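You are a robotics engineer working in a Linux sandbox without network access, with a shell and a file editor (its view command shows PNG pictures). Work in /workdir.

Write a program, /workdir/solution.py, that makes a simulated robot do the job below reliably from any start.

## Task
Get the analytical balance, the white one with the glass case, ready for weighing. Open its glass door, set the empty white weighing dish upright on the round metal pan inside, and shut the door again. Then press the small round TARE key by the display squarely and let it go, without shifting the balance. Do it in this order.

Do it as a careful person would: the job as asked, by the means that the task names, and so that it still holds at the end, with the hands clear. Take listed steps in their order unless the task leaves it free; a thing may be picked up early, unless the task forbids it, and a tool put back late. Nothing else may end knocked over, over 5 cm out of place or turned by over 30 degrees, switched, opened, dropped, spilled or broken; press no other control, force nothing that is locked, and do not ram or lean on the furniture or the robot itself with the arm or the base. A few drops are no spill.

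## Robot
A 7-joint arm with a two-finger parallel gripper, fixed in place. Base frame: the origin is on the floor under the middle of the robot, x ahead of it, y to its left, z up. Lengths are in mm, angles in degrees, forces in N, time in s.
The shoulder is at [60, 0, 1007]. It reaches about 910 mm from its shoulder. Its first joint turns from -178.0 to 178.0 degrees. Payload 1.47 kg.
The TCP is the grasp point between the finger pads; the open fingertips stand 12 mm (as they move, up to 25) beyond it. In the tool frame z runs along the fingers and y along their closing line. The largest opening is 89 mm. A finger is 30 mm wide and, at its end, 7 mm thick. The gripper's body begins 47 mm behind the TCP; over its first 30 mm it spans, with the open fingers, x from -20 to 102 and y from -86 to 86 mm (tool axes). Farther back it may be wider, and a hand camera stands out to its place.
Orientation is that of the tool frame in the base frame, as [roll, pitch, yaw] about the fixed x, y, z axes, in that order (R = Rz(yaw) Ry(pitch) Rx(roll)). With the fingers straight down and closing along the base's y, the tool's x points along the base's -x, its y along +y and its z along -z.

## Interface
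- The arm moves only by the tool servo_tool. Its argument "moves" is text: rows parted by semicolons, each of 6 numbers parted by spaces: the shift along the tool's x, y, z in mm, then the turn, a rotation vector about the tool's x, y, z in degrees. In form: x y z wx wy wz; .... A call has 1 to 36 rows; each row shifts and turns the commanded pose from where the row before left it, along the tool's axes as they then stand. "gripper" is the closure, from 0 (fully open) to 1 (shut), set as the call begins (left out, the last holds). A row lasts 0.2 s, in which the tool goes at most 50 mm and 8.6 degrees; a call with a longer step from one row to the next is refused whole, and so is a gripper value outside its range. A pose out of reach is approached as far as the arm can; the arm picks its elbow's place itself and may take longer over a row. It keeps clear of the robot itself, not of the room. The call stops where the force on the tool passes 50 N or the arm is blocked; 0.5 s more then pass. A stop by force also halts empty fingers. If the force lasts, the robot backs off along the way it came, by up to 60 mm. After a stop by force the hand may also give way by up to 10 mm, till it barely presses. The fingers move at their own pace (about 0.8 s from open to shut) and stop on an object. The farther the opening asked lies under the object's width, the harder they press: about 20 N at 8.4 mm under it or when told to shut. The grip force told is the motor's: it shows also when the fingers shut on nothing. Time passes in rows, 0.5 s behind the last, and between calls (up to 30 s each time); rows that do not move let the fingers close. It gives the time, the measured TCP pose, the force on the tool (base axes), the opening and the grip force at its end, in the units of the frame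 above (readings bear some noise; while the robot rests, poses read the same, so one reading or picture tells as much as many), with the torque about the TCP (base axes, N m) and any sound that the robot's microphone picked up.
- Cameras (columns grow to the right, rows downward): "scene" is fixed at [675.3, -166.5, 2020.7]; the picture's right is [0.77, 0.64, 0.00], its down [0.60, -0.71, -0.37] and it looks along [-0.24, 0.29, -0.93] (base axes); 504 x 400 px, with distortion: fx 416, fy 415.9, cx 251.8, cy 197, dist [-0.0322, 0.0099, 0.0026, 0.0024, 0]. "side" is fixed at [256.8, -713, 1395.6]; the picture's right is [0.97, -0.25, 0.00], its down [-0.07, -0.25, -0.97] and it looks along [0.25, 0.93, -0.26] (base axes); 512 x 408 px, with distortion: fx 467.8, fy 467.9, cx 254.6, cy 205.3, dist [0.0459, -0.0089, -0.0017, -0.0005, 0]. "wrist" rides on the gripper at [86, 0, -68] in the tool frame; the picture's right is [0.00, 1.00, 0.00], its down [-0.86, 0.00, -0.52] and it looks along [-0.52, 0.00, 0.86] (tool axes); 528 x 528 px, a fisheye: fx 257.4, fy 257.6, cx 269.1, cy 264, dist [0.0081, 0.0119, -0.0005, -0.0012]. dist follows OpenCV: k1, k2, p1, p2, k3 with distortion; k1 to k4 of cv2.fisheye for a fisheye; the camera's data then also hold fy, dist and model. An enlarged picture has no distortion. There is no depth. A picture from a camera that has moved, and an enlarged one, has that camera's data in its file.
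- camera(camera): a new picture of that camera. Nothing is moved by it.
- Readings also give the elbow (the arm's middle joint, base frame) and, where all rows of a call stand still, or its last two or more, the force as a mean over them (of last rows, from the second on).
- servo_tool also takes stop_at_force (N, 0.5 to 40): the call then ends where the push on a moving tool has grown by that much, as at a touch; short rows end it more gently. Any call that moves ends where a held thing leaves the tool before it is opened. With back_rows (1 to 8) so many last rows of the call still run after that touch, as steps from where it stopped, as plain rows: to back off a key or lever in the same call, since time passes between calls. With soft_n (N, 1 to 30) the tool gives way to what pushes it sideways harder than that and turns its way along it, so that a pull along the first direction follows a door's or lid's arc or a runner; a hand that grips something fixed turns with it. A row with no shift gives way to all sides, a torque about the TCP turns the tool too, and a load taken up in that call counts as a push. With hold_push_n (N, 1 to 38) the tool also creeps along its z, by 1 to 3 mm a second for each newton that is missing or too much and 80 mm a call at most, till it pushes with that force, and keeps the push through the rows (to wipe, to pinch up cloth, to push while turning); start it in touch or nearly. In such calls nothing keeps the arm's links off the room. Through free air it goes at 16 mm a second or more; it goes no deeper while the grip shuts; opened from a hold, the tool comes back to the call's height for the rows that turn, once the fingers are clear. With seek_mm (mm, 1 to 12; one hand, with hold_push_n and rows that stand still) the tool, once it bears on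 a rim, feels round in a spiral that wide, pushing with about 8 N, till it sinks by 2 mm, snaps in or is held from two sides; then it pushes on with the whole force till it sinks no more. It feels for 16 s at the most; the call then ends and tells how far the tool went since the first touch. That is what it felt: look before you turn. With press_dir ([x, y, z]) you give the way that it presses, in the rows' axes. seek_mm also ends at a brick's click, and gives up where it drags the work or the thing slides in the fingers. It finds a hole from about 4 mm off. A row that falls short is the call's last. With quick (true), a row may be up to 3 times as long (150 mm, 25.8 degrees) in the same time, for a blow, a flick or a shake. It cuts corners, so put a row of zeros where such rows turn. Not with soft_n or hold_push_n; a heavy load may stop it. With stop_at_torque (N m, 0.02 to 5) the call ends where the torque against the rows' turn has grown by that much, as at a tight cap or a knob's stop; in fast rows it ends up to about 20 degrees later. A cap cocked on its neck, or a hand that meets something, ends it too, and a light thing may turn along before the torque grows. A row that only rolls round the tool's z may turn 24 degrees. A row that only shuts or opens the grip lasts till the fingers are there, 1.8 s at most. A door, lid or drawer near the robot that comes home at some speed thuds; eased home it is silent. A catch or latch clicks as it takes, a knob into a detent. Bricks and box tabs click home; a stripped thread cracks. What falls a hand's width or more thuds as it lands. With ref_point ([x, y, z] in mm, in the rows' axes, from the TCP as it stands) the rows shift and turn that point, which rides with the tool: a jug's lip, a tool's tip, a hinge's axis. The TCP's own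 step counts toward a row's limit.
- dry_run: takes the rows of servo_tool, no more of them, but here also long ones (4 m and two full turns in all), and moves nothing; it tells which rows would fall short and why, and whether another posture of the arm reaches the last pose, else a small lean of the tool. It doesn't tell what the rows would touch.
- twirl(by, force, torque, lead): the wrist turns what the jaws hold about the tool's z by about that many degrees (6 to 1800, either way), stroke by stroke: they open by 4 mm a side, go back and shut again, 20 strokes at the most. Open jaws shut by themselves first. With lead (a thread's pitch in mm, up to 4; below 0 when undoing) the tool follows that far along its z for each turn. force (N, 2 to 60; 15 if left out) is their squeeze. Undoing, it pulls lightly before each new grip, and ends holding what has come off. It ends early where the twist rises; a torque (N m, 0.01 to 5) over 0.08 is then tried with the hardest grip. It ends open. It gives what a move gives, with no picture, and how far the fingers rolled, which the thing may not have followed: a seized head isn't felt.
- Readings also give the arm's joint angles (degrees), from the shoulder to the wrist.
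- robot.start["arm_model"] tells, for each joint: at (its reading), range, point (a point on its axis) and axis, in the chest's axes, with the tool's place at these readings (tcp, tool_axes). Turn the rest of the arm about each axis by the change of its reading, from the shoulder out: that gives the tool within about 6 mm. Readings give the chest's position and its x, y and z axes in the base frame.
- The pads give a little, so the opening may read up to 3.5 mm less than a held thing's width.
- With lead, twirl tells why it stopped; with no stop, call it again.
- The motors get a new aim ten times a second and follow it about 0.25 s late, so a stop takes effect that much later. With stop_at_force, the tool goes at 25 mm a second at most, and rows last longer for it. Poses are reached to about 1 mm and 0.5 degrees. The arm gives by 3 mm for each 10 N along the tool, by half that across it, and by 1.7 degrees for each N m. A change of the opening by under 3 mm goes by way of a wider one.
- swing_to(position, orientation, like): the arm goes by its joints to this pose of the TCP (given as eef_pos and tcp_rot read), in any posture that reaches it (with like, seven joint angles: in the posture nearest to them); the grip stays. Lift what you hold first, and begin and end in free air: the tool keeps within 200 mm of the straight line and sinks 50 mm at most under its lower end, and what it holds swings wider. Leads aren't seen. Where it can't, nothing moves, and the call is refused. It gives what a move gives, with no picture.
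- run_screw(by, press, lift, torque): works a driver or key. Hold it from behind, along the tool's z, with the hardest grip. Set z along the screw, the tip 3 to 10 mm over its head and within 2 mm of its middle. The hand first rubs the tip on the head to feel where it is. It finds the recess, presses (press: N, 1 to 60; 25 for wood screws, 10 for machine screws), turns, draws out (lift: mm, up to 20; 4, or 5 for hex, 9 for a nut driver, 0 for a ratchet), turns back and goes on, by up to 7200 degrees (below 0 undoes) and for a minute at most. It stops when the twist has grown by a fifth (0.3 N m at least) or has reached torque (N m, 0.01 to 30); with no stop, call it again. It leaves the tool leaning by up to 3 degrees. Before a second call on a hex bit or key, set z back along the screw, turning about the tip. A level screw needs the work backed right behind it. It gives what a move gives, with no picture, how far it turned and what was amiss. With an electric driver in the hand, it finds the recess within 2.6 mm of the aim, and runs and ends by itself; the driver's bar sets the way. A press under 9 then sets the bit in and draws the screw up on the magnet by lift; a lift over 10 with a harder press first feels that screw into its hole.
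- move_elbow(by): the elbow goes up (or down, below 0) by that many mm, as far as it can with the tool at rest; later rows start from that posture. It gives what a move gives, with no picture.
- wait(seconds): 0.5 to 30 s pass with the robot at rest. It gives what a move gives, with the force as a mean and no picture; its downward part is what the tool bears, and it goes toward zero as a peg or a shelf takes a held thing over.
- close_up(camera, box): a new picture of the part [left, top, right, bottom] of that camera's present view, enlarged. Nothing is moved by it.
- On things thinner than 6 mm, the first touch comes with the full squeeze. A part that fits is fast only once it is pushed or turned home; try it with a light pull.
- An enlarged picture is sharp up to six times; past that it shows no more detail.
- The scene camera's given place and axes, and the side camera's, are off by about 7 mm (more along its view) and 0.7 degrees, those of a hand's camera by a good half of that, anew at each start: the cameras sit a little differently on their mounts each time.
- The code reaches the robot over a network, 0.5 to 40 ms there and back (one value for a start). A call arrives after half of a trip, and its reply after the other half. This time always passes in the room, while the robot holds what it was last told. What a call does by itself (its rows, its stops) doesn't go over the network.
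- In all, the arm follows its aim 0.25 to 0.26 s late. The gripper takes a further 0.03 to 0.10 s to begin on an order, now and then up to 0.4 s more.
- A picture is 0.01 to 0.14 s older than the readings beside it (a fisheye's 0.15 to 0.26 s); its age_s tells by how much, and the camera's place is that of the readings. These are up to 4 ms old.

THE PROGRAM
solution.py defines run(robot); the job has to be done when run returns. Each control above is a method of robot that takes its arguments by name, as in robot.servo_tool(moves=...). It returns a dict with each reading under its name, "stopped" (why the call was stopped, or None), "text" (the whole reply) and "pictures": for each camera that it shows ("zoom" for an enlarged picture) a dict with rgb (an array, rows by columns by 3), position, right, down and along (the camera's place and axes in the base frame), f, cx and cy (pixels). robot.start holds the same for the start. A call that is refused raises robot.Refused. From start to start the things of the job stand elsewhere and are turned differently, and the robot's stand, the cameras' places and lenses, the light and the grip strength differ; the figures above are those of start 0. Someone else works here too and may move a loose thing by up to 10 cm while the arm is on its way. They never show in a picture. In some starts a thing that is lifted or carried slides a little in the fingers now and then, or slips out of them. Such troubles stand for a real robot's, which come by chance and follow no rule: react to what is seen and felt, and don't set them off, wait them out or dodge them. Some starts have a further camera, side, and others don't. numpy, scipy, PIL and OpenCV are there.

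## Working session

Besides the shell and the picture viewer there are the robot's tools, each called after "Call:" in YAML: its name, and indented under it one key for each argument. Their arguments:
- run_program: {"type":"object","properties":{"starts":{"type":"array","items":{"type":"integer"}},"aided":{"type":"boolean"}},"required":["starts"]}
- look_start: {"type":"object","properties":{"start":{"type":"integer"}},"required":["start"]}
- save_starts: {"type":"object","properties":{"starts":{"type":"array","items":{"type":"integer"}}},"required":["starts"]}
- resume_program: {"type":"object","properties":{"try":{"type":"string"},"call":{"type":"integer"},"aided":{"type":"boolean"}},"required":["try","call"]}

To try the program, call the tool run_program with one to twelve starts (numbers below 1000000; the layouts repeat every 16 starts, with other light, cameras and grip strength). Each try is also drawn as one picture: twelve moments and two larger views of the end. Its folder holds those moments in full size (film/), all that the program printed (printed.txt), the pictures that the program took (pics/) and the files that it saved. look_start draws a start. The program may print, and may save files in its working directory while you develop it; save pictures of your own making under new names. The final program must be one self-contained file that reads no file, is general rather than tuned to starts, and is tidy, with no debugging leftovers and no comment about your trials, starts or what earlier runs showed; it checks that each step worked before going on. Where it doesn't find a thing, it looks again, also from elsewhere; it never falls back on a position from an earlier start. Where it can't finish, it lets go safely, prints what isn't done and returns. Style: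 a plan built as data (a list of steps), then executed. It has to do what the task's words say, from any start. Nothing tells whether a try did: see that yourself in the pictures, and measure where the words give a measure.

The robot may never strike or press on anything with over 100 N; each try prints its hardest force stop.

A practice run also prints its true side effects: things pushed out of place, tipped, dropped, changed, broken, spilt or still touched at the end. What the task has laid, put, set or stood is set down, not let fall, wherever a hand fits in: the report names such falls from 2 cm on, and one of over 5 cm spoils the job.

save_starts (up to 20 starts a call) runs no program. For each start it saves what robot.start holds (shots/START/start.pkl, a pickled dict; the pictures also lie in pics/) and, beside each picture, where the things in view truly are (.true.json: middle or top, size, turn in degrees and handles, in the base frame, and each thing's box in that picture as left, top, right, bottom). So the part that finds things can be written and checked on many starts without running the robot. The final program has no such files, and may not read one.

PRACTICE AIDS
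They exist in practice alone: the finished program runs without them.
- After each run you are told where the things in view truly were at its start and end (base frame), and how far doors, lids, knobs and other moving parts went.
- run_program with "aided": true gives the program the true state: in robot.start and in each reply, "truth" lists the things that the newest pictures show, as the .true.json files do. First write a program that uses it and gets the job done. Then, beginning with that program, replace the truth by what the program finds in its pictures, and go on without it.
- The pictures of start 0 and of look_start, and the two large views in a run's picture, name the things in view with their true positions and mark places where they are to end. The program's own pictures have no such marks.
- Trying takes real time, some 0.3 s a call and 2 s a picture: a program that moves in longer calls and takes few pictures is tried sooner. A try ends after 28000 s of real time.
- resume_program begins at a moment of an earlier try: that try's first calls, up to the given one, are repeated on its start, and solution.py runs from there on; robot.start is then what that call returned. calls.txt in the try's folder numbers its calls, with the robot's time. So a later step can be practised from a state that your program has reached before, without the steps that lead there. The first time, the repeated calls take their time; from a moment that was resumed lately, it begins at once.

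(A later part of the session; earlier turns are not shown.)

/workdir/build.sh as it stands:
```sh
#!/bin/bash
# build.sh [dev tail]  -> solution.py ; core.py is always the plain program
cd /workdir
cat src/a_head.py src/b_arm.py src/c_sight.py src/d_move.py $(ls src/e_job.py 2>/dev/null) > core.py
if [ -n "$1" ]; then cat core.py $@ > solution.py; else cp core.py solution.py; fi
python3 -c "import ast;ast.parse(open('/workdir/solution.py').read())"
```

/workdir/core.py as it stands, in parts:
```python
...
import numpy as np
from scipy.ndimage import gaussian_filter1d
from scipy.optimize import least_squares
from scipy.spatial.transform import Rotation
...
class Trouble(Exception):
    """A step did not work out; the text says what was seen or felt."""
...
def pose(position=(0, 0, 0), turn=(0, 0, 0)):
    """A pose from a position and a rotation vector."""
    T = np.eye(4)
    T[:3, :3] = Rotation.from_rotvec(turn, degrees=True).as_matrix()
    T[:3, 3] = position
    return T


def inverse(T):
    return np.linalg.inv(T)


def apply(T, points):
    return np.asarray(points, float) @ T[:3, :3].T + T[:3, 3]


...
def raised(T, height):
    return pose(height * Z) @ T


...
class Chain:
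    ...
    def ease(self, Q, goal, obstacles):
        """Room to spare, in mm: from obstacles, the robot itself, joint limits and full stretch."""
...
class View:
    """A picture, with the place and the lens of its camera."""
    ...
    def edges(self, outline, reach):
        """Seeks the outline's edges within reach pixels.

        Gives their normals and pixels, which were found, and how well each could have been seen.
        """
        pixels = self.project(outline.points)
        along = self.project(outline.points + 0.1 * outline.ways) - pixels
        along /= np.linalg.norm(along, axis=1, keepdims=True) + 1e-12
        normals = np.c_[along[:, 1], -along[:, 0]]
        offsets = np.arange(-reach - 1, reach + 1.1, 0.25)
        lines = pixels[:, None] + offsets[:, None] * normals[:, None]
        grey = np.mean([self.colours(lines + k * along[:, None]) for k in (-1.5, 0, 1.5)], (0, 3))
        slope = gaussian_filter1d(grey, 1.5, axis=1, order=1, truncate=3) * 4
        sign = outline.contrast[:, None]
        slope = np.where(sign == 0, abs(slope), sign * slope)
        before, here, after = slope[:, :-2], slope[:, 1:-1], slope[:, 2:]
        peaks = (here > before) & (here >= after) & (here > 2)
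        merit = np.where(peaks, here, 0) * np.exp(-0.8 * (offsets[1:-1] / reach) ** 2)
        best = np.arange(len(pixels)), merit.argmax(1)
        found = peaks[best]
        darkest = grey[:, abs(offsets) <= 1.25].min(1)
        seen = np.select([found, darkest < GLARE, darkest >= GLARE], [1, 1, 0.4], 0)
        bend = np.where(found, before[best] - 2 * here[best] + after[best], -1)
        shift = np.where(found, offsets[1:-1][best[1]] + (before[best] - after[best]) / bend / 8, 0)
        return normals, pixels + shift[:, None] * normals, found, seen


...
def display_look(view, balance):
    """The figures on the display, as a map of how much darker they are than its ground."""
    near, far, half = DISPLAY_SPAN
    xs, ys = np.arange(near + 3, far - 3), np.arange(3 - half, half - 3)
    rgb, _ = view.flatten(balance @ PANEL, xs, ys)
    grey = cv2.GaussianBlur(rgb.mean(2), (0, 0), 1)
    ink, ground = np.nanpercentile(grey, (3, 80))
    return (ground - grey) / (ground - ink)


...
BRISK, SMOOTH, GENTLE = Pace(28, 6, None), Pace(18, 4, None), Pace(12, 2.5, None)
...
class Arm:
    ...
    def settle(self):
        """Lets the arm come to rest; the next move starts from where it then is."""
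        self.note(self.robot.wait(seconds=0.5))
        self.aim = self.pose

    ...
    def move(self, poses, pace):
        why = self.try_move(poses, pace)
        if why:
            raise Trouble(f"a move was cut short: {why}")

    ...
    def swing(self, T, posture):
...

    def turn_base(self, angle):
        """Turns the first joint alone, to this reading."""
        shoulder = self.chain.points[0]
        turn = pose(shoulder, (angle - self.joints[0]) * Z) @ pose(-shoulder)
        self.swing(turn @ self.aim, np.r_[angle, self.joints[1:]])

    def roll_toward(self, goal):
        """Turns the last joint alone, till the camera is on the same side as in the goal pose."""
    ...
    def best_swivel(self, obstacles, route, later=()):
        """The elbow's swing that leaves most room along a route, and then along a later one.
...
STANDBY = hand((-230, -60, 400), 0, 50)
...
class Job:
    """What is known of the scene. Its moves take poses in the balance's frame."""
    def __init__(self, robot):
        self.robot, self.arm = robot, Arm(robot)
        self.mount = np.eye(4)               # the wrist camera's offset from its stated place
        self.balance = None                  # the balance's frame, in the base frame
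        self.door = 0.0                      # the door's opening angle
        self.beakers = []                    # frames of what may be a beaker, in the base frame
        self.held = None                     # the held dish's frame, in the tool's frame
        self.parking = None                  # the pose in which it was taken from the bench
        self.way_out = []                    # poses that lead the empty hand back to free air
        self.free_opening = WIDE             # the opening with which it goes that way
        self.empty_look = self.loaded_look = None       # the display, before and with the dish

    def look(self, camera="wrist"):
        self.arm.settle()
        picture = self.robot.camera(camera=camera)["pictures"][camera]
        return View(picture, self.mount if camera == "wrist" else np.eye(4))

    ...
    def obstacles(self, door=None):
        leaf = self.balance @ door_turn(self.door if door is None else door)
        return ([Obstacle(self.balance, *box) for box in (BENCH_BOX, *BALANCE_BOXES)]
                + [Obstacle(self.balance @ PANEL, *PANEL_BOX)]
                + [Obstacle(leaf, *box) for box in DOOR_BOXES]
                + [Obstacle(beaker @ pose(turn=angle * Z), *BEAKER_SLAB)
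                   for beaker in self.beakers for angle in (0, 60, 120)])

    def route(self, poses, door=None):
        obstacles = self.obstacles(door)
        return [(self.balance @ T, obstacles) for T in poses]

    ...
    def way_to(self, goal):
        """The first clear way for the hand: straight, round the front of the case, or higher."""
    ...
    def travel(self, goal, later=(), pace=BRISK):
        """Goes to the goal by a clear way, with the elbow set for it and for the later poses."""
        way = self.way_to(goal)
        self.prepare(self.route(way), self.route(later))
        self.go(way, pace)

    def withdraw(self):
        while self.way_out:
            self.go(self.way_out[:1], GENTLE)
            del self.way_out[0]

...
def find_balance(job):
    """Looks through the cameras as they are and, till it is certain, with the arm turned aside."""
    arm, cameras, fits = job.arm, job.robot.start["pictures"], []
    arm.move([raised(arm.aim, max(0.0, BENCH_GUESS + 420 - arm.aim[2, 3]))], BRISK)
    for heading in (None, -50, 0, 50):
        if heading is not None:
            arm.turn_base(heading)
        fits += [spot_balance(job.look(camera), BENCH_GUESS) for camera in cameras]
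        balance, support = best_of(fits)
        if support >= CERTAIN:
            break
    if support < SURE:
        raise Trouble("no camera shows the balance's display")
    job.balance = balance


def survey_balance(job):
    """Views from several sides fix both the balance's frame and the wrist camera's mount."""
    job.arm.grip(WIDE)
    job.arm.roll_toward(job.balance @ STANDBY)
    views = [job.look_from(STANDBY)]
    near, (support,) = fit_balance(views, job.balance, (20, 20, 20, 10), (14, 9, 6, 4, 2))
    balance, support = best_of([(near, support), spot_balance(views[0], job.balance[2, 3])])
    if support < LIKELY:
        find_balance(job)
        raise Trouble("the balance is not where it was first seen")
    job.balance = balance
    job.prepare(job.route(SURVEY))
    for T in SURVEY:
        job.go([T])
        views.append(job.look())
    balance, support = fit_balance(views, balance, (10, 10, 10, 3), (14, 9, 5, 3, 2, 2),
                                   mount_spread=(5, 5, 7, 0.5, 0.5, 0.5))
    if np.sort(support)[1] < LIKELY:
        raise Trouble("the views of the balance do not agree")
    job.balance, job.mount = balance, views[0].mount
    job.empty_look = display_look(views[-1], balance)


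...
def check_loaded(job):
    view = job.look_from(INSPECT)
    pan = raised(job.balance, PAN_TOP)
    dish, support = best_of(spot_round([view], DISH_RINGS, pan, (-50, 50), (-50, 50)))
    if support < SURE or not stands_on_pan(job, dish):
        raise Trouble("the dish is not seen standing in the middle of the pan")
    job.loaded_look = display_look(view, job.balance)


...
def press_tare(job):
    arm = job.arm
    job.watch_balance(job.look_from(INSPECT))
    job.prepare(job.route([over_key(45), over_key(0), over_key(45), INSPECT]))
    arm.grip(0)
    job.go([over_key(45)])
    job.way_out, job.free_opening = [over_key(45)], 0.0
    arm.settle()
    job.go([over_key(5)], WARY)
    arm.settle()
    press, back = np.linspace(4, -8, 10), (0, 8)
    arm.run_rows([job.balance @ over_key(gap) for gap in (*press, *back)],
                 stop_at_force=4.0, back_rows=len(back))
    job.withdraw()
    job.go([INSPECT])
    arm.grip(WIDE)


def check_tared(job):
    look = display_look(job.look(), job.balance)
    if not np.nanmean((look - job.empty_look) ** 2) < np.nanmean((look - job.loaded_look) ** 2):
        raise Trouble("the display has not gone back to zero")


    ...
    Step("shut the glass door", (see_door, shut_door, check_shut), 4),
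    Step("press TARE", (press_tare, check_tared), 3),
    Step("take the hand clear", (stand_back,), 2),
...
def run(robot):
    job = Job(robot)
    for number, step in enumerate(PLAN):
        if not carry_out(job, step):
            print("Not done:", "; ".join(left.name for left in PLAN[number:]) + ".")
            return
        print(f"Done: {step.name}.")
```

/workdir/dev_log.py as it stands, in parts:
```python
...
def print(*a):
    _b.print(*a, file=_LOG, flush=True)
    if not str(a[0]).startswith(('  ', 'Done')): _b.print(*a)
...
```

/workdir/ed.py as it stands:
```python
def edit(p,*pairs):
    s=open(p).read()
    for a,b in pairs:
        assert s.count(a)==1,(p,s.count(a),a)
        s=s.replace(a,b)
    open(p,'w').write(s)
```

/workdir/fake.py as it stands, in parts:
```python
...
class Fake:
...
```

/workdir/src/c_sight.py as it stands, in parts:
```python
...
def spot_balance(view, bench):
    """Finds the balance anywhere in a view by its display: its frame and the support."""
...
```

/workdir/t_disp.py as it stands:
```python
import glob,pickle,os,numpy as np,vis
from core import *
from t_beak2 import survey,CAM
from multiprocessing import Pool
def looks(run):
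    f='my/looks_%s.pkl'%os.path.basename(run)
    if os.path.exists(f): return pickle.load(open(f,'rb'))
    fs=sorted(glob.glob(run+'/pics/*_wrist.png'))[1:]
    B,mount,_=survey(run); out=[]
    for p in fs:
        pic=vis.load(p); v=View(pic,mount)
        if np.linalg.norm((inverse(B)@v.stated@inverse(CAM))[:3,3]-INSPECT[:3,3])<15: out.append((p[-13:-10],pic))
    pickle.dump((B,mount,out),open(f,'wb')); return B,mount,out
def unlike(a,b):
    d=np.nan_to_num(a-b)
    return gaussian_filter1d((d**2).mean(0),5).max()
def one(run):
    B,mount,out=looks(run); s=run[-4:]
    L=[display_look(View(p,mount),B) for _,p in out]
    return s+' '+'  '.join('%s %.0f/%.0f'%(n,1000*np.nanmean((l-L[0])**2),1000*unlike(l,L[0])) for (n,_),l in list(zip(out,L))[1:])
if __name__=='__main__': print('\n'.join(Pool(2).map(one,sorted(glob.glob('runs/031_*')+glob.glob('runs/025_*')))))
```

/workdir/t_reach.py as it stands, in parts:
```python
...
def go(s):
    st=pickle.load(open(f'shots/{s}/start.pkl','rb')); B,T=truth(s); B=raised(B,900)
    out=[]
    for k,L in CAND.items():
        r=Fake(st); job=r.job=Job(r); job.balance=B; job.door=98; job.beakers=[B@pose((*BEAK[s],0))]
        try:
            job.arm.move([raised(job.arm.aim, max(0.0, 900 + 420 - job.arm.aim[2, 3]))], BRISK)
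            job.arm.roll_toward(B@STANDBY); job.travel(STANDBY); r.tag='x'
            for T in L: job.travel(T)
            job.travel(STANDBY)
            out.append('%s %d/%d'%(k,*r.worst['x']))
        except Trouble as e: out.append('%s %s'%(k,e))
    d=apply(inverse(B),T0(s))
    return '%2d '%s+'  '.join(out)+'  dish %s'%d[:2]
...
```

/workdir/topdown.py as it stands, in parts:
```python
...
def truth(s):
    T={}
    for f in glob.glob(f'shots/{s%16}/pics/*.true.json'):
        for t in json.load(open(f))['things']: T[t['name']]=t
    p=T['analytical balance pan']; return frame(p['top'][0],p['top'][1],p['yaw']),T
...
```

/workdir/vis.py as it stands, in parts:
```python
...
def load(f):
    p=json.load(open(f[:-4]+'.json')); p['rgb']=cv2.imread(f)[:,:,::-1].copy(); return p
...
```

```bash
cd /workdir; python3 - <<'E'
from ed import edit
edit('src/a_head.py',("from scipy.ndimage import gaussian_filter1d\n","from scipy import ndimage\n"))
edit('src/c_sight.py',
("slope = gaussian_filter1d(grey","slope = ndimage.gaussian_filter1d(grey"),
("""    return (ground - grey) / (ground - ink)
""","""    return np.nan_to_num((ground - grey) / (ground - ink))


def same_figures(look, other):
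    \"\"\"Whether two looks at the display can be lined up so that not one figure differs.\"\"\"
    shifts = product(np.linspace(-2, 2, 9), repeat=2)
    misfits = [(ndimage.shift(look, shift, order=1) - other) ** 2 for shift in shifts]
    return ndimage.gaussian_filter1d(np.mean(misfits, 1), 5).max(1).min() < 0.02
"""))
edit('src/e_job.py',
("        self.empty_look = self.loaded_look = None       # the display, before and with the dish\n",
 "        self.zero_look = None                # the display while the pan is still empty\n"),
("    job.empty_look = display_look(views[-1], balance)","    job.zero_look = display_look(views[-1], balance)"),
("""standing in the middle of the pan")
    job.loaded_look = display_look(view, job.balance)
""","""standing in the middle of the pan")
"""),
("""back_rows=len(back))
    job.withdraw()""","""back_rows=len(back))
    arm.settle()
    job.withdraw()"""),
("""    look = display_look(job.look(), job.balance)
    if not np.nanmean((look - job.empty_look) ** 2) < np.nanmean((look - job.loaded_look) ** 2):
        raise Trouble("the display has not gone back to zero")""",
"""    if not same_figures(display_look(job.look(), job.balance), job.zero_look):
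        raise Trouble("the display does not read zero")"""),
("(press_tare, check_tared), 3)","(press_tare, check_tared), 4)"))
E
./build.sh; grep -n gaussian_filter1d core.py; awk 'length>100' core.py; export OMP_NUM_THREADS=1
cat > t_disp2.py <<'E'
from t_disp import *
def val(look,other):
    shifts = product(np.linspace(-2, 2, 9), repeat=2)
    misfits = [(ndimage.shift(look, shift, order=1) - other) ** 2 for shift in shifts]
    return ndimage.gaussian_filter1d(np.mean(misfits, 1), 5).max(1).min()
def one(run):
    B,mount,out=looks(run); s=run[-4:]; txt=s
    for g,off in ((1,0),(1,1.5),(0.6,0),(1.25,0),(1.4,0)):
        G=lambda p:dict(p,rgb=np.clip(p['rgb']*float(g),0,255).round())
        L=[display_look(View(G(p),mount),B@pose((off*(k>0),off*(k>0),0))) for k,(_,p) in enumerate(out)]
        txt+=' | '+' '.join('%3.0f'%(1000*val(l,L[0])) for l in L[-3:])
    return txt
if __name__=='__main__': print('\n'.join(Pool(2).map(one,sorted(glob.glob('runs/031_*')+glob.glob('runs/025_*')))))
E
sed -i 's/return gaussian_filter1d/return ndimage.gaussian_filter1d/' t_disp.py; python3 t_disp2.py
```

```text
297:        slope = ndimage.gaussian_filter1d(grey, 1.5, axis=1, order=1, truncate=3) * 4
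491:    return ndimage.gaussian_filter1d(np.mean(misfits, 1), 5).max(1).min() < 0.02
3001 |  51  62   7 |  50  59  15 |  51  62   7 |  51  62   7 |  52  62   7
3114 |  47  49   2 |  48  50  15 |  47  49   2 |  50  53   2 |  56  59   2
3230 |  48  51   4 |  53  53  11 |  49  51   4 |  48  51   4 |  51  53   4
3343 |  54  52   4 |  53  52  14 |  54  52   4 |  55  54   4 |  62  60   5
3456 |  54  45   3 |  54  48  14 |  54  46   3 |  53  45   3 |  58  49   3
3569 |  48  50   4 |  50  53  14 |  48  50   4 |  57  61   4 |  62  66   5
3682 |  48  49   6 |  48  48   9 |  48  49   6 |  48  49   6 |  49  49   8
3795 |  55  57   2 |  55  56  12 |  55  57   2 |  55  59   2 |  63  69   3
3908 |  50  56   2 |  49  57  14 |  50  56   2 |  50  56   2 |  50  57   2
4021 |  57  53   5 |  56  51  17 |  57  53   5 |  57  53   5 |  61  56   4
4134 |  50  49   3 |  50  49  15 |  50  49   3 |  55  54   3 |  59  58   4
4247 |  54  54   4 |  57  56  13 |  53  54   4 |  54  54   4 |  62  61   4
5008 |  55  53 168 |  53  53 169 |  55  52 168 |  55  53 168 |  62  61 167
5121 | 227 213   3 | 230 232  12 | 227 213   3 | 279 264   3 | 326 308   3
5234 |  52  51   2 |  54  52  11 |  52  51   2 |  53  51   2 |  57  57   2
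5347 |  44  54   4 |  44  53  10 |  44  54   4 |  44  54   4 |  46  57   3
5460 |  51  58   3 |  52  56  12 |  51  58   3 |  51  58   3 |  51  58   3
5573 |  44  44   2 |  45  43   8 |  44  44   2 |  44  44   2 |  49  49   6
5686 |  58  58   6 |  57  57  16 |  58  58   6 |  59  59   6 |  66  65   6
5799 |  50  55 124 |  51  57 126 |  50  55 124 |  62  71 110 |  66  76  92
5912 |  52  51   4 |  53  55  16 |  52  51   4 |  52  51   4 |  55  54   4
6025 |  54  49   6 |  54  48  15 |  54  49   6 |  60  56   6 |  64  60   7
6138 |  49  61   2 |  49  59  11 |  49  61   2 |  56  72   2 |  60  77   4
6251 |  56  55   4 |  56  57  14 |  56  55   4 |  63  60   4 |  74  72   4
```

Call:
save_starts:
  starts: [5234,6251,3682]

```text
shots/5234: start.pkl, pics/000_scene.true.json, pics/000_wrist.true.json, pics/000_side.true.json
shots/6251: start.pkl, pics/000_scene.true.json, pics/000_wrist.true.json, pics/000_side.true.json
shots/3682: start.pkl, pics/000_scene.true.json, pics/000_wrist.true.json, pics/000_side.true.json
```

```bash
cd /workdir; export OMP_NUM_THREADS=1; sed -i 's/order=1) - other/order=1, mode="nearest") - other/' t_disp2.py src/c_sight.py; ./build.sh; awk 'length>100' core.py; python3 t_disp2.py | cut -c1-48 | awk '{print $1,$3,$4,$5,"|",$7,$8,$9}' | paste - - ; 
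cat > t_start.py <<'E'
from fake import *
import sys
def go(s):
    st=pickle.load(open(f'shots/{s}/start.pkl','rb')); B,T=truth(s%16); B=raised(B,900)
    r=Fake(st); job=r.job=Job(r); job.balance=B; arm=job.arm
    print(s, r.q, r.T[:3,3], 'local', apply(inverse(B),r.T[:3,3]))
    arm.move([raised(arm.aim, max(0.0, 900 + 420 - arm.aim[2, 3]))], BRISK)
    arm.roll_toward(B@STANDBY); print('  rolled',r.q)
    for k in range(3):
        way=job.way_to(STANDBY); route=job.route(way)
        print('  way',[apply(np.eye(4),T[:3,3]) for T in way], 'best',arm.best_swivel(job.obstacles(),route)[0], len(arm.best_swivel(job.obstacles(),route)[1]), 'rest', arm.chain.ease(arm.joints[None],arm.aim,job.obstacles()))
        try: job.travel(STANDBY); print('  ok',r.q,r.worst); break
        except Trouble as e: print('  ',e,r.q)
for s in map(int,sys.argv[1:]): go(s)
E
python3 t_start.py 5234 6251 3682 2 11
```

```text
    misfits = [(ndimage.shift(look, shift, order=1, mode="nearest") - other) ** 2 for shift in shifts]
3001 51 61 7 | 49 58 8	3114 46 49 2 | 47 49 6
3230 48 51 4 | 52 53 12	3343 53 52 4 | 53 52 12
3456 53 45 3 | 53 47 11	3569 48 50 4 | 50 52 8
3682 48 49 4 | 47 47 7	3795 55 56 2 | 55 55 5
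3908 50 56 2 | 49 57 6	4021 57 52 5 | 56 50 7
4134 49 49 3 | 49 48 8	4247 53 54 4 | 57 56 12
5008 55 53 168 | 53 53 169	5121 227 213 3 | 228 232 7
5234 52 51 2 | 53 52 9	5347 44 54 4 | 44 53 10
5460 51 58 3 | 52 56 5	5573 44 44 2 | 45 43 7
5686 58 58 5 | 56 56 7	5799 49 55 124 | 51 56 125
5912 52 51 4 | 52 54 10	6025 53 49 5 | 53 47 6
6138 48 60 2 | 48 57 5	6251 55 54 4 | 55 56 14
5234 [ 97.  13.  -2.  34.   1. 133. -85.] [  23.  391. 1324.] local [-279.  127.  424.]
  rolled [ 97.  14.  -2.  33.   1. 133.   5.]
  way [array([-279.,  127.,  423.]), array([-230.,  -60.,  400.]), array([-230.,  -60.,  400.])] best -6.182939628813845 7 rest [-6.]
  ok [-17.  55. 138.  96. -54.  85.  18.] {'': [np.float64(-6.182966077964302), np.float64(123.18554179825728)]}
6251 [  68.  -13.   -2.   67.   -1.  126. -115.] [ 184.  262. 1323.] local [-408.  -34.  423.]
  rolled [ 68. -13.  -2.  67.  -1. 126. -25.]
  way [array([-408.,  -34.,  423.]), array([-230.,  -60.,  400.]), array([-230.,  -60.,  400.])] best 42.73788378109225 0 rest [43.]
  ok [ 69. -22.  -4. 100.  16.  66. -27.] {'': [np.float64(42.723719121661816), np.float64(123.18649160558633)]}
3682 [  72.    3.   -4.   48.    0.  128. -112.] [ 197.  338. 1323.] local [-332.  -47.  423.]
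  rolled [ 72.   3.  -4.  48.   0. 128. -22.]
  way [array([-332.,  -47.,  423.]), array([-230.,  -60.,  400.]), array([-230.,  -60.,  400.])] best 57.327448554502524 0 rest [60.]
  ok [ 72. -22.  -6. 100.  14.  65. -26.] {'': [np.float64(57.49295675638372), np.float64(123.18653001236638)]}
2 [  62.    3.    7.   48.   -0.  128. -111.] [ 193.  340. 1323.] local [-330.  -43.  423.]
  rolled [ 62.   3.   7.  48.  -1. 128. -21.]
  way [array([-330.,  -44.,  423.]), array([-230.,  -60.,  400.]), array([-230.,  -60.,  400.])] best 52.438582756133144 0 rest [59.]
  ok [ 60. -22.   2. 100.  20.  67. -29.] {'': [np.float64(52.5155306839721), np.float64(123.18636890732412)]}
11 [  55.  -36.  -23.  100.  -14.  113. -149.] [ 322.   50. 1229.] local [-620. -172.  329.]
  rolled [ 57. -22. -26.  71. -12. 128. -64.]
  way [array([-620., -172.,  420.]), array([-230.,  -60.,  400.]), array([-230.,  -60.,  400.])] best 72.33163298393949 0 rest [119.]
  ok [ 64. -22.  -0. 100.  18.  66. -28.] {'': [np.float64(51.96103481602381), np.float64(123.18649959701654)]}
```

Call:
save_starts:
  starts: [16002,16018,16034,16050,16066,16082,16098,16114,16130,16146,16162,16178,16194,16210,16226,16242,16258,16274,16290,16306]

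```text
shots/16002: start.pkl, pics/000_scene.true.json, pics/000_wrist.true.json, pics/000_side.true.json
shots/16018: start.pkl, pics/000_scene.true.json, pics/000_wrist.true.json, pics/000_side.true.json
shots/16034: start.pkl, pics/000_scene.true.json, pics/000_wrist.true.json, pics/000_side.true.json
shots/16050: start.pkl, pics/000_scene.true.json, pics/000_wrist.true.json, pics/000_side.true.json
shots/16066: start.pkl, pics/000_scene.true.json, pics/000_wrist.true.json, pics/000_side.true.json
shots/16082: start.pkl, pics/000_scene.true.json, pics/000_wrist.true.json, pics/000_side.true.json
shots/16098: start.pkl, pics/000_scene.true.json, pics/000_wrist.true.json, pics/000_side.true.json
shots/16114: start.pkl, pics/000_scene.true.json, pics/000_wrist.true.json, pics/000_side.true.json
shots/16130: start.pkl, pics/000_scene.true.json, pics/000_wrist.true.json, pics/000_side.true.json
shots/16146: start.pkl, pics/000_scene.true.json, pics/000_wrist.true.json, pics/000_side.true.json
shots/16162: start.pkl, pics/000_scene.true.json, pics/000_wrist.true.json, pics/000_side.true.json
shots/16178: start.pkl, pics/000_scene.true.json, pics/000_wrist.true.json, pics/000_side.true.json
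shots/16194: start.pkl, pics/000_scene.true.json, pics/000_wrist.true.json, pics/000_side.true.json
shots/16210: start.pkl, pics/000_scene.true.json, pics/000_wrist.true.json, pics/000_side.true.json
shots/16226: start.pkl, pics/000_scene.true.json, pics/000_wrist.true.json, pics/000_side.true.json
shots/16242: start.pkl, pics/000_scene.true.json, pics/000_wrist.true.json, pics/000_side.true.json
shots/16258: start.pkl, pics/000_scene.true.json, pics/000_wrist.true.json, pics/000_side.true.json
shots/16274: start.pkl, pics/000_scene.true.json, pics/000_wrist.true.json, pics/000_side.true.json
shots/16290: start.pkl, pics/000_scene.true.json, pics/000_wrist.true.json, pics/000_side.true.json
shots/16306: start.pkl, pics/000_scene.true.json, pics/000_wrist.true.json, pics/000_side.true.json
```

Call:
save_starts:
  starts: [16011,16027,16043,16059,16075,16091,16107,16123,16139,16155,16171,16187,16000,16001,16003,16004,16005,16006,16007,16008]

```text
shots/16011: start.pkl, pics/000_scene.true.json, pics/000_wrist.true.json, pics/000_side.true.json
shots/16027: start.pkl, pics/000_scene.true.json, pics/000_wrist.true.json, pics/000_side.true.json
shots/16043: start.pkl, pics/000_scene.true.json, pics/000_wrist.true.json, pics/000_side.true.json
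shots/16059: start.pkl, pics/000_scene.true.json, pics/000_wrist.true.json, pics/000_side.true.json
shots/16075: start.pkl, pics/000_scene.true.json, pics/000_wrist.true.json, pics/000_side.true.json
shots/16091: start.pkl, pics/000_scene.true.json, pics/000_wrist.true.json, pics/000_side.true.json
shots/16107: start.pkl, pics/000_scene.true.json, pics/000_wrist.true.json, pics/000_side.true.json
shots/16123: start.pkl, pics/000_scene.true.json, pics/000_wrist.true.json, pics/000_side.true.json
shots/16139: start.pkl, pics/000_scene.true.json, pics/000_wrist.true.json, pics/000_side.true.json
shots/16155: start.pkl, pics/000_scene.true.json, pics/000_wrist.true.json, pics/000_side.true.json
shots/16171: start.pkl, pics/000_scene.true.json, pics/000_wrist.true.json, pics/000_side.true.json
shots/16187: start.pkl, pics/000_scene.true.json, pics/000_wrist.true.json, pics/000_side.true.json
shots/16000: start.pkl, pics/000_scene.true.json, pics/000_wrist.true.json, pics/000_side.true.json
shots/16001: start.pkl, pics/000_scene.true.json, pics/000_wrist.true.json, pics/000_side.true.json
shots/16003: start.pkl, pics/000_scene.true.json, pics/000_wrist.true.json, pics/000_side.true.json
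shots/16004: start.pkl, pics/000_scene.true.json, pics/000_wrist.true.json, pics/000_side.true.json
shots/16005: start.pkl, pics/000_scene.true.json, pics/000_wrist.true.json, pics/000_side.true.json
shots/16006: start.pkl, pics/000_scene.true.json, pics/000_wrist.true.json, pics/000_side.true.json
shots/16007: start.pkl, pics/000_scene.true.json, pics/000_wrist.true.json, pics/000_side.true.json
shots/16008: start.pkl, pics/000_scene.true.json, pics/000_wrist.true.json, pics/000_side.true.json
```

Call:
save_starts:
  starts: [16009,16010,16012,16013,16014,16015,16016,16017,16019,16020,16021,16022,16023,16024,16025,16026,16028,16029,16030,16031]

```text
shots/16009: start.pkl, pics/000_scene.true.json, pics/000_wrist.true.json, pics/000_side.true.json
shots/16010: start.pkl, pics/000_scene.true.json, pics/000_wrist.true.json, pics/000_side.true.json
shots/16012: start.pkl, pics/000_scene.true.json, pics/000_wrist.true.json, pics/000_side.true.json
shots/16013: start.pkl, pics/000_scene.true.json, pics/000_wrist.true.json, pics/000_side.true.json
shots/16014: start.pkl, pics/000_scene.true.json, pics/000_wrist.true.json, pics/000_side.true.json
shots/16015: start.pkl, pics/000_scene.true.json, pics/000_wrist.true.json, pics/000_side.true.json
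shots/16016: start.pkl, pics/000_scene.true.json, pics/000_wrist.true.json, pics/000_side.true.json
shots/16017: start.pkl, pics/000_scene.true.json, pics/000_wrist.true.json, pics/000_side.true.json
shots/16019: start.pkl, pics/000_scene.true.json, pics/000_wrist.true.json, pics/000_side.true.json
shots/16020: start.pkl, pics/000_scene.true.json, pics/000_wrist.true.json, pics/000_side.true.json
shots/16021: start.pkl, pics/000_scene.true.json, pics/000_wrist.true.json, pics/000_side.true.json
shots/16022: start.pkl, pics/000_scene.true.json, pics/000_wrist.true.json, pics/000_side.true.json
shots/16023: start.pkl, pics/000_scene.true.json, pics/000_wrist.true.json, pics/000_side.true.json
shots/16024: start.pkl, pics/000_scene.true.json, pics/000_wrist.true.json, pics/000_side.true.json
shots/16025: start.pkl, pics/000_scene.true.json, pics/000_wrist.true.json, pics/000_side.true.json
shots/16026: start.pkl, pics/000_scene.true.json, pics/000_wrist.true.json, pics/000_side.true.json
shots/16028: start.pkl, pics/000_scene.true.json, pics/000_wrist.true.json, pics/000_side.true.json
shots/16029: start.pkl, pics/000_scene.true.json, pics/000_wrist.true.json, pics/000_side.true.json
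shots/16030: start.pkl, pics/000_scene.true.json, pics/000_wrist.true.json, pics/000_side.true.json
shots/16031: start.pkl, pics/000_scene.true.json, pics/000_wrist.true.json, pics/000_side.true.json
```

```bash
cd /workdir; export OMP_NUM_THREADS=1; python3 - <<'E'
from ed import edit
edit('src/c_sight.py',
("""    shifts = product(np.linspace(-2, 2, 9), repeat=2)
    misfits = [(ndimage.shift(look, shift, order=1, mode="nearest") - other) ** 2 for shift in shifts]
    return ndimage.gaussian_filter1d(np.mean(misfits, 1), 5).max(1).min() < 0.02
""","""    misfits = [ndimage.shift(look, shift, order=1, mode="nearest") - other
               for shift in product(np.linspace(-2, 2, 9), repeat=2)]
    columns = ndimage.gaussian_filter1d(np.square(misfits).mean(1), 5)
    return columns.max(1).min() < 0.025
"""))
E
./build.sh; cat > t_start.py <<'E'
from fake import *
import sys,glob,json
def go(s):
    st=pickle.load(open(f'shots/{s}/start.pkl','rb')); B,T=truth(s%16); B=raised(B,900)
    r=Fake(st); job=r.job=Job(r); job.balance=B; arm=job.arm
    out='%d L%d q%s loc%s'%(s,s%16,r.q,apply(inverse(B),r.T[:3,3]))
    sup=[spot_balance(View(p),900) for c,p in st['pictures'].items()]
    out+=' sup '+' '.join('%.2f/%.0f'%(x,np.linalg.norm((inverse(B)@b)[:3,3])) for b,x in sup)
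    arm.move([raised(arm.aim, max(0.0, 900 + 420 - arm.aim[2, 3]))], BRISK)
    arm.roll_toward(B@STANDBY)
    for k in range(3):
        try: job.travel(STANDBY); out+=' ok %d/%d sw%d'%(*r.worst[''],r.swings-3); break
        except Trouble as e: out+=' '+str(e)
    return out
if __name__=='__main__':
    from multiprocessing import Pool
    print('\n'.join(Pool(2).map(go,sorted([int(d[6:]) for d in glob.glob('shots/16???')],key=lambda s:s%16))))
E
time python3 t_start.py | tr -s ' ' | sed 's/\. / /g;s/\.\]/]/g'
```

```text
16016 L0 q[ 64 -19 -21 70 -9 128 -141] loc[-373 -69 424] sup 0.82/14 0.95/4 0.85/56 ok 91/123 sw0
16000 L0 q[ 67 -21 -26 70 -12 129 -144] loc[-388 -102 424] sup 0.73/18 0.94/11 0.98/9 ok 81/123 sw0
16017 L1 q[-45 -13 18 59 6 133 157] loc[-502 -123 447] sup 0.80/20 0.95/11 0.95/5 ok 43/123 sw3
16001 L1 q[ 80 -26 -33 70 -19 131 -142] loc[-404 -28 424] sup 0.85/6 0.95/10 0.98/13 ok 88/123 sw0
16002 L2 q[ 66 -39 -27 99 -18 115 -143] loc[-621 -173 330] sup 0.83/10 0.39/619 0.93/10 ok 66/123 sw0
16146 L2 q[ 49 -15 1 68 0 127 -130] loc[-453 -86 424] sup 0.83/7 0.93/6 0.96/8 ok 52/123 sw0
16306 L2 q[ 84 -10 0 63 0 126 -96] loc[-362 61 424] sup 0.80/6 0.86/14 0.95/8 ok 5/123 sw6
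16018 L2 q[ 66 -39 -27 99 -18 115 -143] loc[-622 -173 329] sup 0.80/24 0.53/98 0.95/16 ok 66/123 sw0
16226 L2 q[ 99 14 -5 32 2 134 -84] loc[-279 136 423] sup 0.78/8 0.73/12 0.95/17 ok -8/123 sw6
16194 L2 q[ 75 -5 -4 51 -1 134 -109] loc[-391 -7 451] sup 0.79/9 0.95/8 0.96/14 ok 34/123 sw2
16242 L2 q[ 74 -11 2 64 0 126 -103] loc[-375 25 423] sup 0.81/7 0.91/6 0.99/20 ok 20/123 sw3
16130 L2 q[ 62 -1 5 54 0 127 -113] loc[-349 -47 423] sup 0.81/9 0.60/850 0.96/19 ok 52/123 sw0
16210 L2 q[ 45 -2 -0 54 0 127 -136] loc[-429 -159 423] sup 0.79/16 0.95/8 0.99/23 ok 59/123 sw0
16034 L2 q[ 84 -8 5 62 1 126 -90] loc[-355 93 424] sup 0.80/19 0.94/3 0.95/19 ok -19/123 sw7
16162 L2 q[ 16 12 105 46 -17 136 -71] loc[-352 118 446] sup 0.92/9 0.82/6 0.98/14 ok -19/123 sw7
16274 L2 q[ 57 -14 3 67 1 127 -120] loc[-418 -47 424] sup 0.77/7 0.95/4 0.97/19 ok 40/123 sw0
16082 L2 q[ 85 -8 4 62 1 126 -90] loc[-355 93 423] sup 0.85/25 0.93/4 0.98/13 ok -19/123 sw7
16066 L2 q[ 38 -2 2 55 0 127 -140] loc[-449 -173 423] sup 0.84/7 0.94/7 0.95/13 ok 55/123 sw0
16098 L2 q[ 80 -10 3 63 1 126 -97] loc[-364 56 423] sup 0.87/28 0.93/5 0.97/17 ok 9/123 sw6
16050 L2 q[ 76 -9 8 62 2 126 -94] loc[-358 76 423] sup 0.82/21 0.93/9 0.96/7 ok -7/123 sw7
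16114 L2 q[ 66 -39 -27 99 -18 115 -143] loc[-621 -173 329] sup 0.85/11 0.54/311 0.94/9 ok 66/123 sw0
16258 L2 q[ 68 -11 7 64 2 126 -104] loc[-375 25 423] sup 0.76/14 0.87/2 0.91/22 ok 16/123 sw4
16178 L2 q[ 66 -39 -27 99 -18 115 -143] loc[-621 -173 329] sup 0.81/7 0.42/912 0.98/5 ok 66/123 sw0
16290 L2 q[ 45 -1 1 54 0 127 -134] loc[-419 -150 424] sup 0.92/19 0.92/7 0.97/25 ok 59/123 sw0
16003 L3 q[-112 -39 34 66 36 142 125] loc[-302 -140 424] sup 0.82/14 0.95/7 0.98/15 ok 75/123 sw0
16019 L3 q[-36 -17 1 70 0 127 146] loc[-337 -250 424] sup 0.77/15 0.94/3 0.94/11 ok 55/123 sw3
16020 L4 q[ 88 -36 -36 68 -31 138 -146] loc[-351 122 424] sup 0.80/24 0.97/9 0.95/10 ok 77/123 sw0
16004 L4 q[-44 -15 -3 69 -1 127 132] loc[-427 -60 423] sup 0.80/5 0.96/2 0.98/10 ok 48/123 sw0
16005 L5 q[-44 -20 19 71 8 128 159] loc[-304 152 424] sup 0.81/4 0.69/5 0.96/18 ok 38/123 sw0
16021 L5 q[-60 -13 -5 66 -1 126 114] loc[-446 -69 423] sup 0.75/8 0.94/4 0.97/8 ok 57/123 sw0
16022 L6 q[-106 -35 36 68 30 138 128] loc[-390 -115 424] sup 0.78/16 0.95/3 0.95/11 ok 71/123 sw1
16006 L6 q[ 80 -27 -34 70 -20 132 -144] loc[-312 -40 423] sup 0.80/14 0.93/10 0.94/9 ok 83/123 sw0
16023 L7 q[ 53 -4 -20 57 -2 127 -149] loc[-251 -31 423] sup 0.72/15 0.70/7 0.97/11 ok 68/117 sw0
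16007 L7 q[ 38 -3 -5 56 -0 127 -148] loc[-247 -18 423] sup 0.70/6 0.85/7 0.99/24 ok 72/113 sw0
16024 L8 q[-36 -17 2 70 1 127 146] loc[-385 -96 424] sup 0.78/12 0.96/4 0.98/10 ok 42/123 sw2
16008 L8 q[-30 -16 -8 69 -3 127 140] loc[-411 -138 424] sup 0.85/14 0.96/3 0.90/14 ok 58/123 sw2
16009 L9 q[ 73 -22 -28 70 -13 129 -142] loc[-336 52 424] sup 0.80/15 0.93/8 0.96/7 ok 89/123 sw0
16025 L9 q[-36 -18 8 70 3 127 152] loc[-482 -89 423] sup 0.86/23 0.95/10 0.97/20 ok 44/123 sw2
16010 L10 q[ 72 -22 -27 70 -12 129 -141] loc[-331 62 424] sup 0.80/15 0.90/14 0.90/6 ok 92/123 sw0
16026 L10 q[ 40 -2 2 55 0 127 -138] loc[-233 141 424] sup 0.79/23 0.60/1118 0.94/5 ok 78/104 sw0
16123 L11 q[ 55 -36 -23 100 -14 113 -149] loc[-620 -172 329] sup 0.86/10 0.29/528 0.97/13 ok 51/123 sw0
16139 L11 q[105 18 -4 26 2 136 -78] loc[-281 181 423] sup 0.81/13 0.93/10 0.97/13 no posture of the arm keeps clear on the way no posture of the arm keeps clear on the way no posture of the arm keeps clear on the way
16171 L11 q[ 66 0 3 52 -0 128 -111] loc[-339 -37 423] sup 0.69/8 0.82/3 0.90/15 ok 52/123 sw0
16107 L11 q[165 -14 -50 60 -13 128 -72] loc[-351 119 424] sup 0.78/23 0.93/5 0.95/10 ok -20/123 sw1
16059 L11 q[ 90 12 6 35 -2 132 -86] loc[-280 113 423] sup 0.79/19 0.71/13 1.00/14 ok -1/123 sw6
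16027 L11 q[ 69 4 0 48 0 128 -111] loc[-329 -42 423] sup 0.79/18 0.83/5 0.98/11 ok 55/123 sw0
16075 L11 q[ 86 -9 0 63 0 126 -94] loc[-360 69 423] sup 0.80/21 0.90/5 0.97/7 ok 0/123 sw6
16011 L11 q[ 84 -10 0 63 0 126 -96] loc[-362 61 424] sup 0.79/19 0.93/7 0.98/11 ok 5/123 sw6
16187 L11 q[ 97 15 1 31 -0 134 -82] loc[-278 142 423] sup 0.92/12 0.91/4 0.97/5 ok -12/123 sw6
16155 L11 q[ 67 -39 -27 99 -18 115 -143] loc[-620 -172 329] sup 0.76/18 0.36/627 0.98/12 ok 67/123 sw0
16091 L11 q[ 66 -20 -22 70 -9 128 -141] loc[-547 -146 423] sup 0.88/10 0.91/5 0.96/6 ok 80/123 sw0
16043 L11 q[ 48 -11 -3 59 -1 132 -135] loc[-480 -108 445] sup 0.77/16 0.95/3 0.96/26 ok 56/123 sw0
16012 L12 q[ 46 -16 -1 69 -0 127 -136] loc[-430 -58 423] sup 0.82/5 0.94/8 0.96/23 ok 65/123 sw0
16028 L12 q[ 44 -11 -1 58 -0 132 -137] loc[-435 -62 446] sup 0.79/10 0.93/6 0.84/12 ok 67/123 sw0
16013 L13 q[ 50 -36 -23 100 -15 113 -156] loc[-604 -127 329] sup 0.81/10 0.24/539 0.39/668 ok 31/123 sw0
16029 L13 q[162 -13 -48 60 -12 128 -73] loc[-302 167 424] sup 0.80/17 0.78/6 0.91/14 ok -20/123 sw1
16030 L14 q[-44 -20 19 71 8 128 158] loc[-483 -60 424] sup 0.83/13 0.96/9 0.96/6 ok 40/123 sw2
16014 L14 q[ 56 -9 -18 52 -4 136 -145] loc[-369 91 459] sup 0.80/16 0.94/5 0.98/11 ok 69/123 sw0
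16015 L15 q[-42 -19 16 71 6 128 156] loc[-499 -121 424] sup 0.84/13 0.92/6 0.97/8 ok 46/123 sw3
16031 L15 q[ 41 -2 3 54 0 127 -136] loc[-282 103 423] sup 0.86/35 0.51/35 0.98/7 ok 77/123 sw0
real	4m20.551s
user	5m45.259s
sys	0m9.924s
```

```bash
cd /workdir; export OMP_NUM_THREADS=1; python3 - <<'E'
from ed import edit
edit('src/d_move.py',
('''    def turn_base(self, angle):
        """Turns the first joint alone, to this reading."""
        shoulder = self.chain.points[0]
        turn = pose(shoulder, (angle - self.joints[0]) * Z) @ pose(-shoulder)
        self.swing(turn @ self.aim, np.r_[angle, self.joints[1:]])
''','''    def turn_base(self, low, high):
        """Turns the first joint alone, while there is room, till the hand's bearing is in range."""
        shoulder = self.chain.points[0]
        x, y, _ = self.aim[:3, 3] - shoulder
        bearing = np.degrees(np.arctan2(y, x))
        whole = np.clip(bearing, low, high) - bearing
        arc = [(pose(shoulder, angle * Z) @ pose(-shoulder) @ self.aim,
                np.r_[self.joints[0] + angle, self.joints[1:]])
               for angle in np.linspace(0, whole, int(abs(whole) / 5) + 1)]
        ease = np.array([self.chain.ease(posture[None], T, ())[0] for T, posture in arc])
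        clear = np.sum(np.minimum.accumulate(ease) > min(10, ease[0] - 3))
        if clear > 1:
            self.swing(*arc[clear - 1])
'''))
edit('src/e_job.py',
('''    """Looks through the cameras as they are and, till it is certain, with the arm turned aside."""
''','''    """Looks through all cameras with the arm away from its mast; if in doubt, with it elsewhere."""
'''),
('''    for heading in (None, -50, 0, 50):
        if heading is not None:
            arm.turn_base(heading)
''','''    for bearings in ((-90, 45), (-50, -50), (0, 0), (50, 50)):
        arm.turn_base(*bearings)
'''))
edit('t_start.py',("""    sup=[spot_balance(View(p),900) for c,p in st['pictures'].items()]
    out+=' sup '+' '.join('%.2f/%.0f'%(x,np.linalg.norm((inverse(B)@b)[:3,3])) for b,x in sup)
""",""),("    arm.roll_toward(B@STANDBY)\n","    for b in ((-90, 45), (-50, -50), (0, 0), (50, 50))[:int(sys.argv[1])]: arm.turn_base(*b); out+=' %.0f(%.0f)'%(r.q[0],arm.chain.ease(r.q[None],r.T,job.obstacles())[0])\n    arm.roll_toward(B@STANDBY); r.tag='x'; r.swings=3\n"),("r.worst['']","r.worst['x']"),
("out='%d L%d q%s loc%s'%(s,s%16,r.q,apply(inverse(B),r.T[:3,3]))","out='%d L%d %.0f'%(s,s%16,r.q[0])"))
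E
./build.sh; awk 'length>100' core.py; python3 t_start.py 1 | paste - - - ; python3 t_start.py 4 | paste - -
```

```text
16016 L0 64 64(92) ok 117/123 sw0	16000 L0 67 67(82) ok 127/123 sw0	16017 L1 -45 -45(44) ok 44/123 sw3
16001 L1 80 80(88) ok 119/123 sw0	16002 L2 66 69(66) ok 84/123 sw0	16146 L2 49 43(62) ok 51/123 sw0
16306 L2 84 45(71) ok 56/123 sw0	16018 L2 66 69(66) ok 84/123 sw0	16226 L2 99 48(8) ok 56/123 sw0
16194 L2 75 50(69) ok 58/123 sw0	16242 L2 74 42(67) ok 53/123 sw0	16130 L2 62 40(76) ok 55/123 sw0
16210 L2 45 45(78) ok 59/123 sw0	16034 L2 84 39(69) ok 51/123 sw0	16162 L2 16 -34(5) ok 14/123 sw5
16274 L2 57 40(63) ok 49/123 sw0	16082 L2 85 39(69) ok 52/123 sw0	16066 L2 38 38(80) ok 55/123 sw0
16098 L2 80 41(68) ok 53/123 sw0	16050 L2 76 34(65) ok 47/123 sw0	16114 L2 66 69(67) ok 84/123 sw0
16258 L2 68 36(63) ok 47/123 sw0	16178 L2 66 69(67) ok 84/123 sw0	16290 L2 45 45(77) ok 59/123 sw0
16003 L3 -112 -112(91) ok 75/123 sw0	16019 L3 -36 -36(73) ok 55/123 sw3	16020 L4 88 88(77) ok 119/123 sw0
16004 L4 -44 -44(78) ok 48/123 sw0	16005 L5 -44 -44(38) ok 43/123 sw0	16021 L5 -60 -60(84) ok 57/123 sw0
16022 L6 -106 -106(77) ok 71/123 sw1	16006 L6 80 80(83) ok 126/123 sw0	16023 L7 53 53(69) ok 103/123 sw0
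16007 L7 38 38(72) ok 91/123 sw0	16024 L8 -36 -36(72) ok 42/123 sw2	16008 L8 -30 -30(83) ok 58/123 sw2
16009 L9 73 73(90) ok 122/123 sw0	16025 L9 -36 -36(58) ok 44/123 sw2	16010 L10 72 72(93) ok 123/123 sw0
16026 L10 40 40(79) ok 82/121 sw0	16123 L11 55 57(52) ok 72/123 sw0	16139 L11 105 47(-14) ok 52/123 sw0
16171 L11 66 42(69) ok 57/123 sw0	16107 L11 165 115(55) ok 70/123 sw0	16059 L11 90 41(21) ok 56/123 sw0
16027 L11 69 45(59) ok 60/123 sw0	16075 L11 86 44(71) ok 56/123 sw0	16011 L11 84 45(70) ok 56/123 sw0
16187 L11 97 45(6) ok 56/123 sw0	16155 L11 67 70(67) ok 84/123 sw0	16091 L11 66 66(92) ok 80/123 sw0
16043 L11 48 48(68) ok 56/123 sw0	16012 L12 46 46(65) ok 66/123 sw0	16028 L12 44 44(68) ok 67/123 sw0
16013 L13 50 52(31) ok 89/123 sw0	16029 L13 162 112(57) ok 74/123 sw0	16030 L14 -44 -44(40) ok 43/123 sw2
16014 L14 56 56(69) ok 89/123 sw0	16015 L15 -42 -42(47) ok 49/123 sw3	16031 L15 41 41(78) ok 81/123 sw0
16016 L0 64 64(92) -14(88) 36(92) 86(92) ok 105/123 sw0	16000 L0 67 67(82) -3(82) 47(82) 97(82) ok 121/123 sw0
16017 L1 -45 -45(44) -78(44) -28(44) 22(34) ok 42/123 sw1	16001 L1 80 80(88) 17(88) 67(88) 117(88) ok 122/123 sw0
16002 L2 66 69(66) 9(66) 59(66) 109(66) ok 117/123 sw0	16146 L2 49 43(62) -52(75) -2(82) 48(56) ok 52/123 sw0
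16306 L2 84 45(71) -50(98) -0(97) 50(66) ok 57/123 sw0	16018 L2 66 69(66) 9(67) 59(67) 109(67) ok 117/123 sw0
16226 L2 99 48(8) -47(8) 3(8) 53(8) ok 60/123 sw0	16194 L2 75 50(69) -45(69) 5(69) 55(66) ok 59/123 sw0
16242 L2 74 42(67) -53(92) -3(92) 47(63) ok 54/123 sw0	16130 L2 62 40(76) -55(76) -5(76) 45(76) ok 57/123 sw0
16210 L2 45 45(78) -49(78) 1(78) 51(78) ok 62/123 sw0	16034 L2 84 39(69) -56(101) -6(97) 44(64) ok 53/123 sw0
16162 L2 16 -34(5) -129(5) -79(5) -29(5) ok 14/123 sw5	16274 L2 57 40(63) -55(80) -5(85) 45(56) ok 50/123 sw0
16082 L2 85 39(69) -56(100) -6(97) 44(64) ok 53/123 sw0	16066 L2 38 38(80) -52(80) -2(80) 48(77) ok 60/123 sw0
16098 L2 80 41(68) -54(97) -4(94) 46(63) ok 54/123 sw0	16050 L2 76 34(65) -61(99) -11(92) 39(60) ok 48/123 sw0
16114 L2 66 69(67) 9(66) 59(66) 109(66) ok 117/123 sw0	16258 L2 68 36(63) -59(91) -9(88) 41(59) ok 48/123 sw0
16178 L2 66 69(67) 9(66) 59(66) 109(66) ok 117/123 sw0	16290 L2 45 45(77) -51(77) -1(77) 49(77) ok 60/123 sw0
16003 L3 -112 -112(91) -154(54) -104(71) -76(14) ok 25/123 sw3	16019 L3 -36 -36(73) -52(69) -2(77) 48(53) ok 55/123 sw0
16020 L4 88 88(77) 44(77) 94(77) 144(77) ok 69/123 sw0	16004 L4 -44 -44(78) -44(78) 5(87) 55(61) ok 66/123 sw0
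16005 L5 -44 -44(38) -83(38) -33(38) 17(20) ok 32/123 sw2	16021 L5 -60 -60(84) -43(87) 7(95) 57(66) ok 68/123 sw0
16022 L6 -106 -106(77) -143(87) -93(54) -58(13) ok 5/123 sw4	16006 L6 80 80(83) 20(83) 70(83) 120(83) ok 121/123 sw0
16023 L7 53 53(69) -27(69) 23(69) 73(69) ok 90/122 sw0	16007 L7 38 38(72) -44(72) 6(72) 56(72) ok 76/122 sw0
16024 L8 -36 -36(72) -53(68) -3(75) 47(52) ok 56/123 sw0	16008 L8 -30 -30(83) -37(81) 13(92) 63(69) ok 75/123 sw0
16009 L9 73 73(90) 1(89) 51(89) 101(89) ok 125/123 sw0	16025 L9 -36 -36(58) -63(58) -13(58) 37(42) ok 50/123 sw0
16010 L10 72 72(93) -2(93) 48(93) 98(93) ok 125/123 sw0	16026 L10 40 40(79) -53(79) -3(79) 47(77) ok 74/121 sw0
16123 L11 55 57(52) -4(52) 46(52) 96(52) ok 109/123 sw0	16139 L11 105 47(-14) -48(-14) 2(-14) 52(-14) ok 57/123 sw0
16171 L11 66 42(69) -53(69) -3(69) 47(69) ok 59/123 sw0	16107 L11 165 115(55) 20(55) 70(55) 120(55) ok 71/123 sw0
16059 L11 90 41(21) -54(21) -4(21) 46(21) ok 58/123 sw0	16027 L11 69 45(59) -50(59) -0(59) 50(59) ok 62/123 sw0
16075 L11 86 44(71) -51(99) -1(97) 49(66) ok 57/123 sw0	16011 L11 84 45(70) -50(98) -0(97) 50(66) ok 57/123 sw0
16187 L11 97 45(6) -50(6) -0(6) 50(6) ok 60/123 sw0	16155 L11 67 70(67) 9(67) 59(67) 109(67) ok 117/123 sw0
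16091 L11 66 66(92) -12(89) 38(92) 88(92) ok 97/123 sw0	16043 L11 48 48(68) -46(86) 4(93) 54(61) ok 57/123 sw0
16012 L12 46 46(65) -48(74) 2(83) 52(59) ok 61/123 sw0	16028 L12 44 44(68) -49(85) 1(91) 51(59) ok 60/123 sw0
16013 L13 50 52(31) -2(32) 48(32) 98(32) ok 118/123 sw0	16029 L13 162 112(57) 17(57) 67(57) 117(57) ok 75/123 sw0
16030 L14 -44 -44(40) -83(40) -33(40) 17(21) ok 33/123 sw2	16014 L14 56 56(69) -25(69) 25(69) 75(69) ok 82/123 sw0
16015 L15 -42 -42(47) -77(47) -27(47) 23(27) ok 39/123 sw1	16031 L15 41 41(78) -53(78) -3(78) 47(78) ok 74/123 sw0
```

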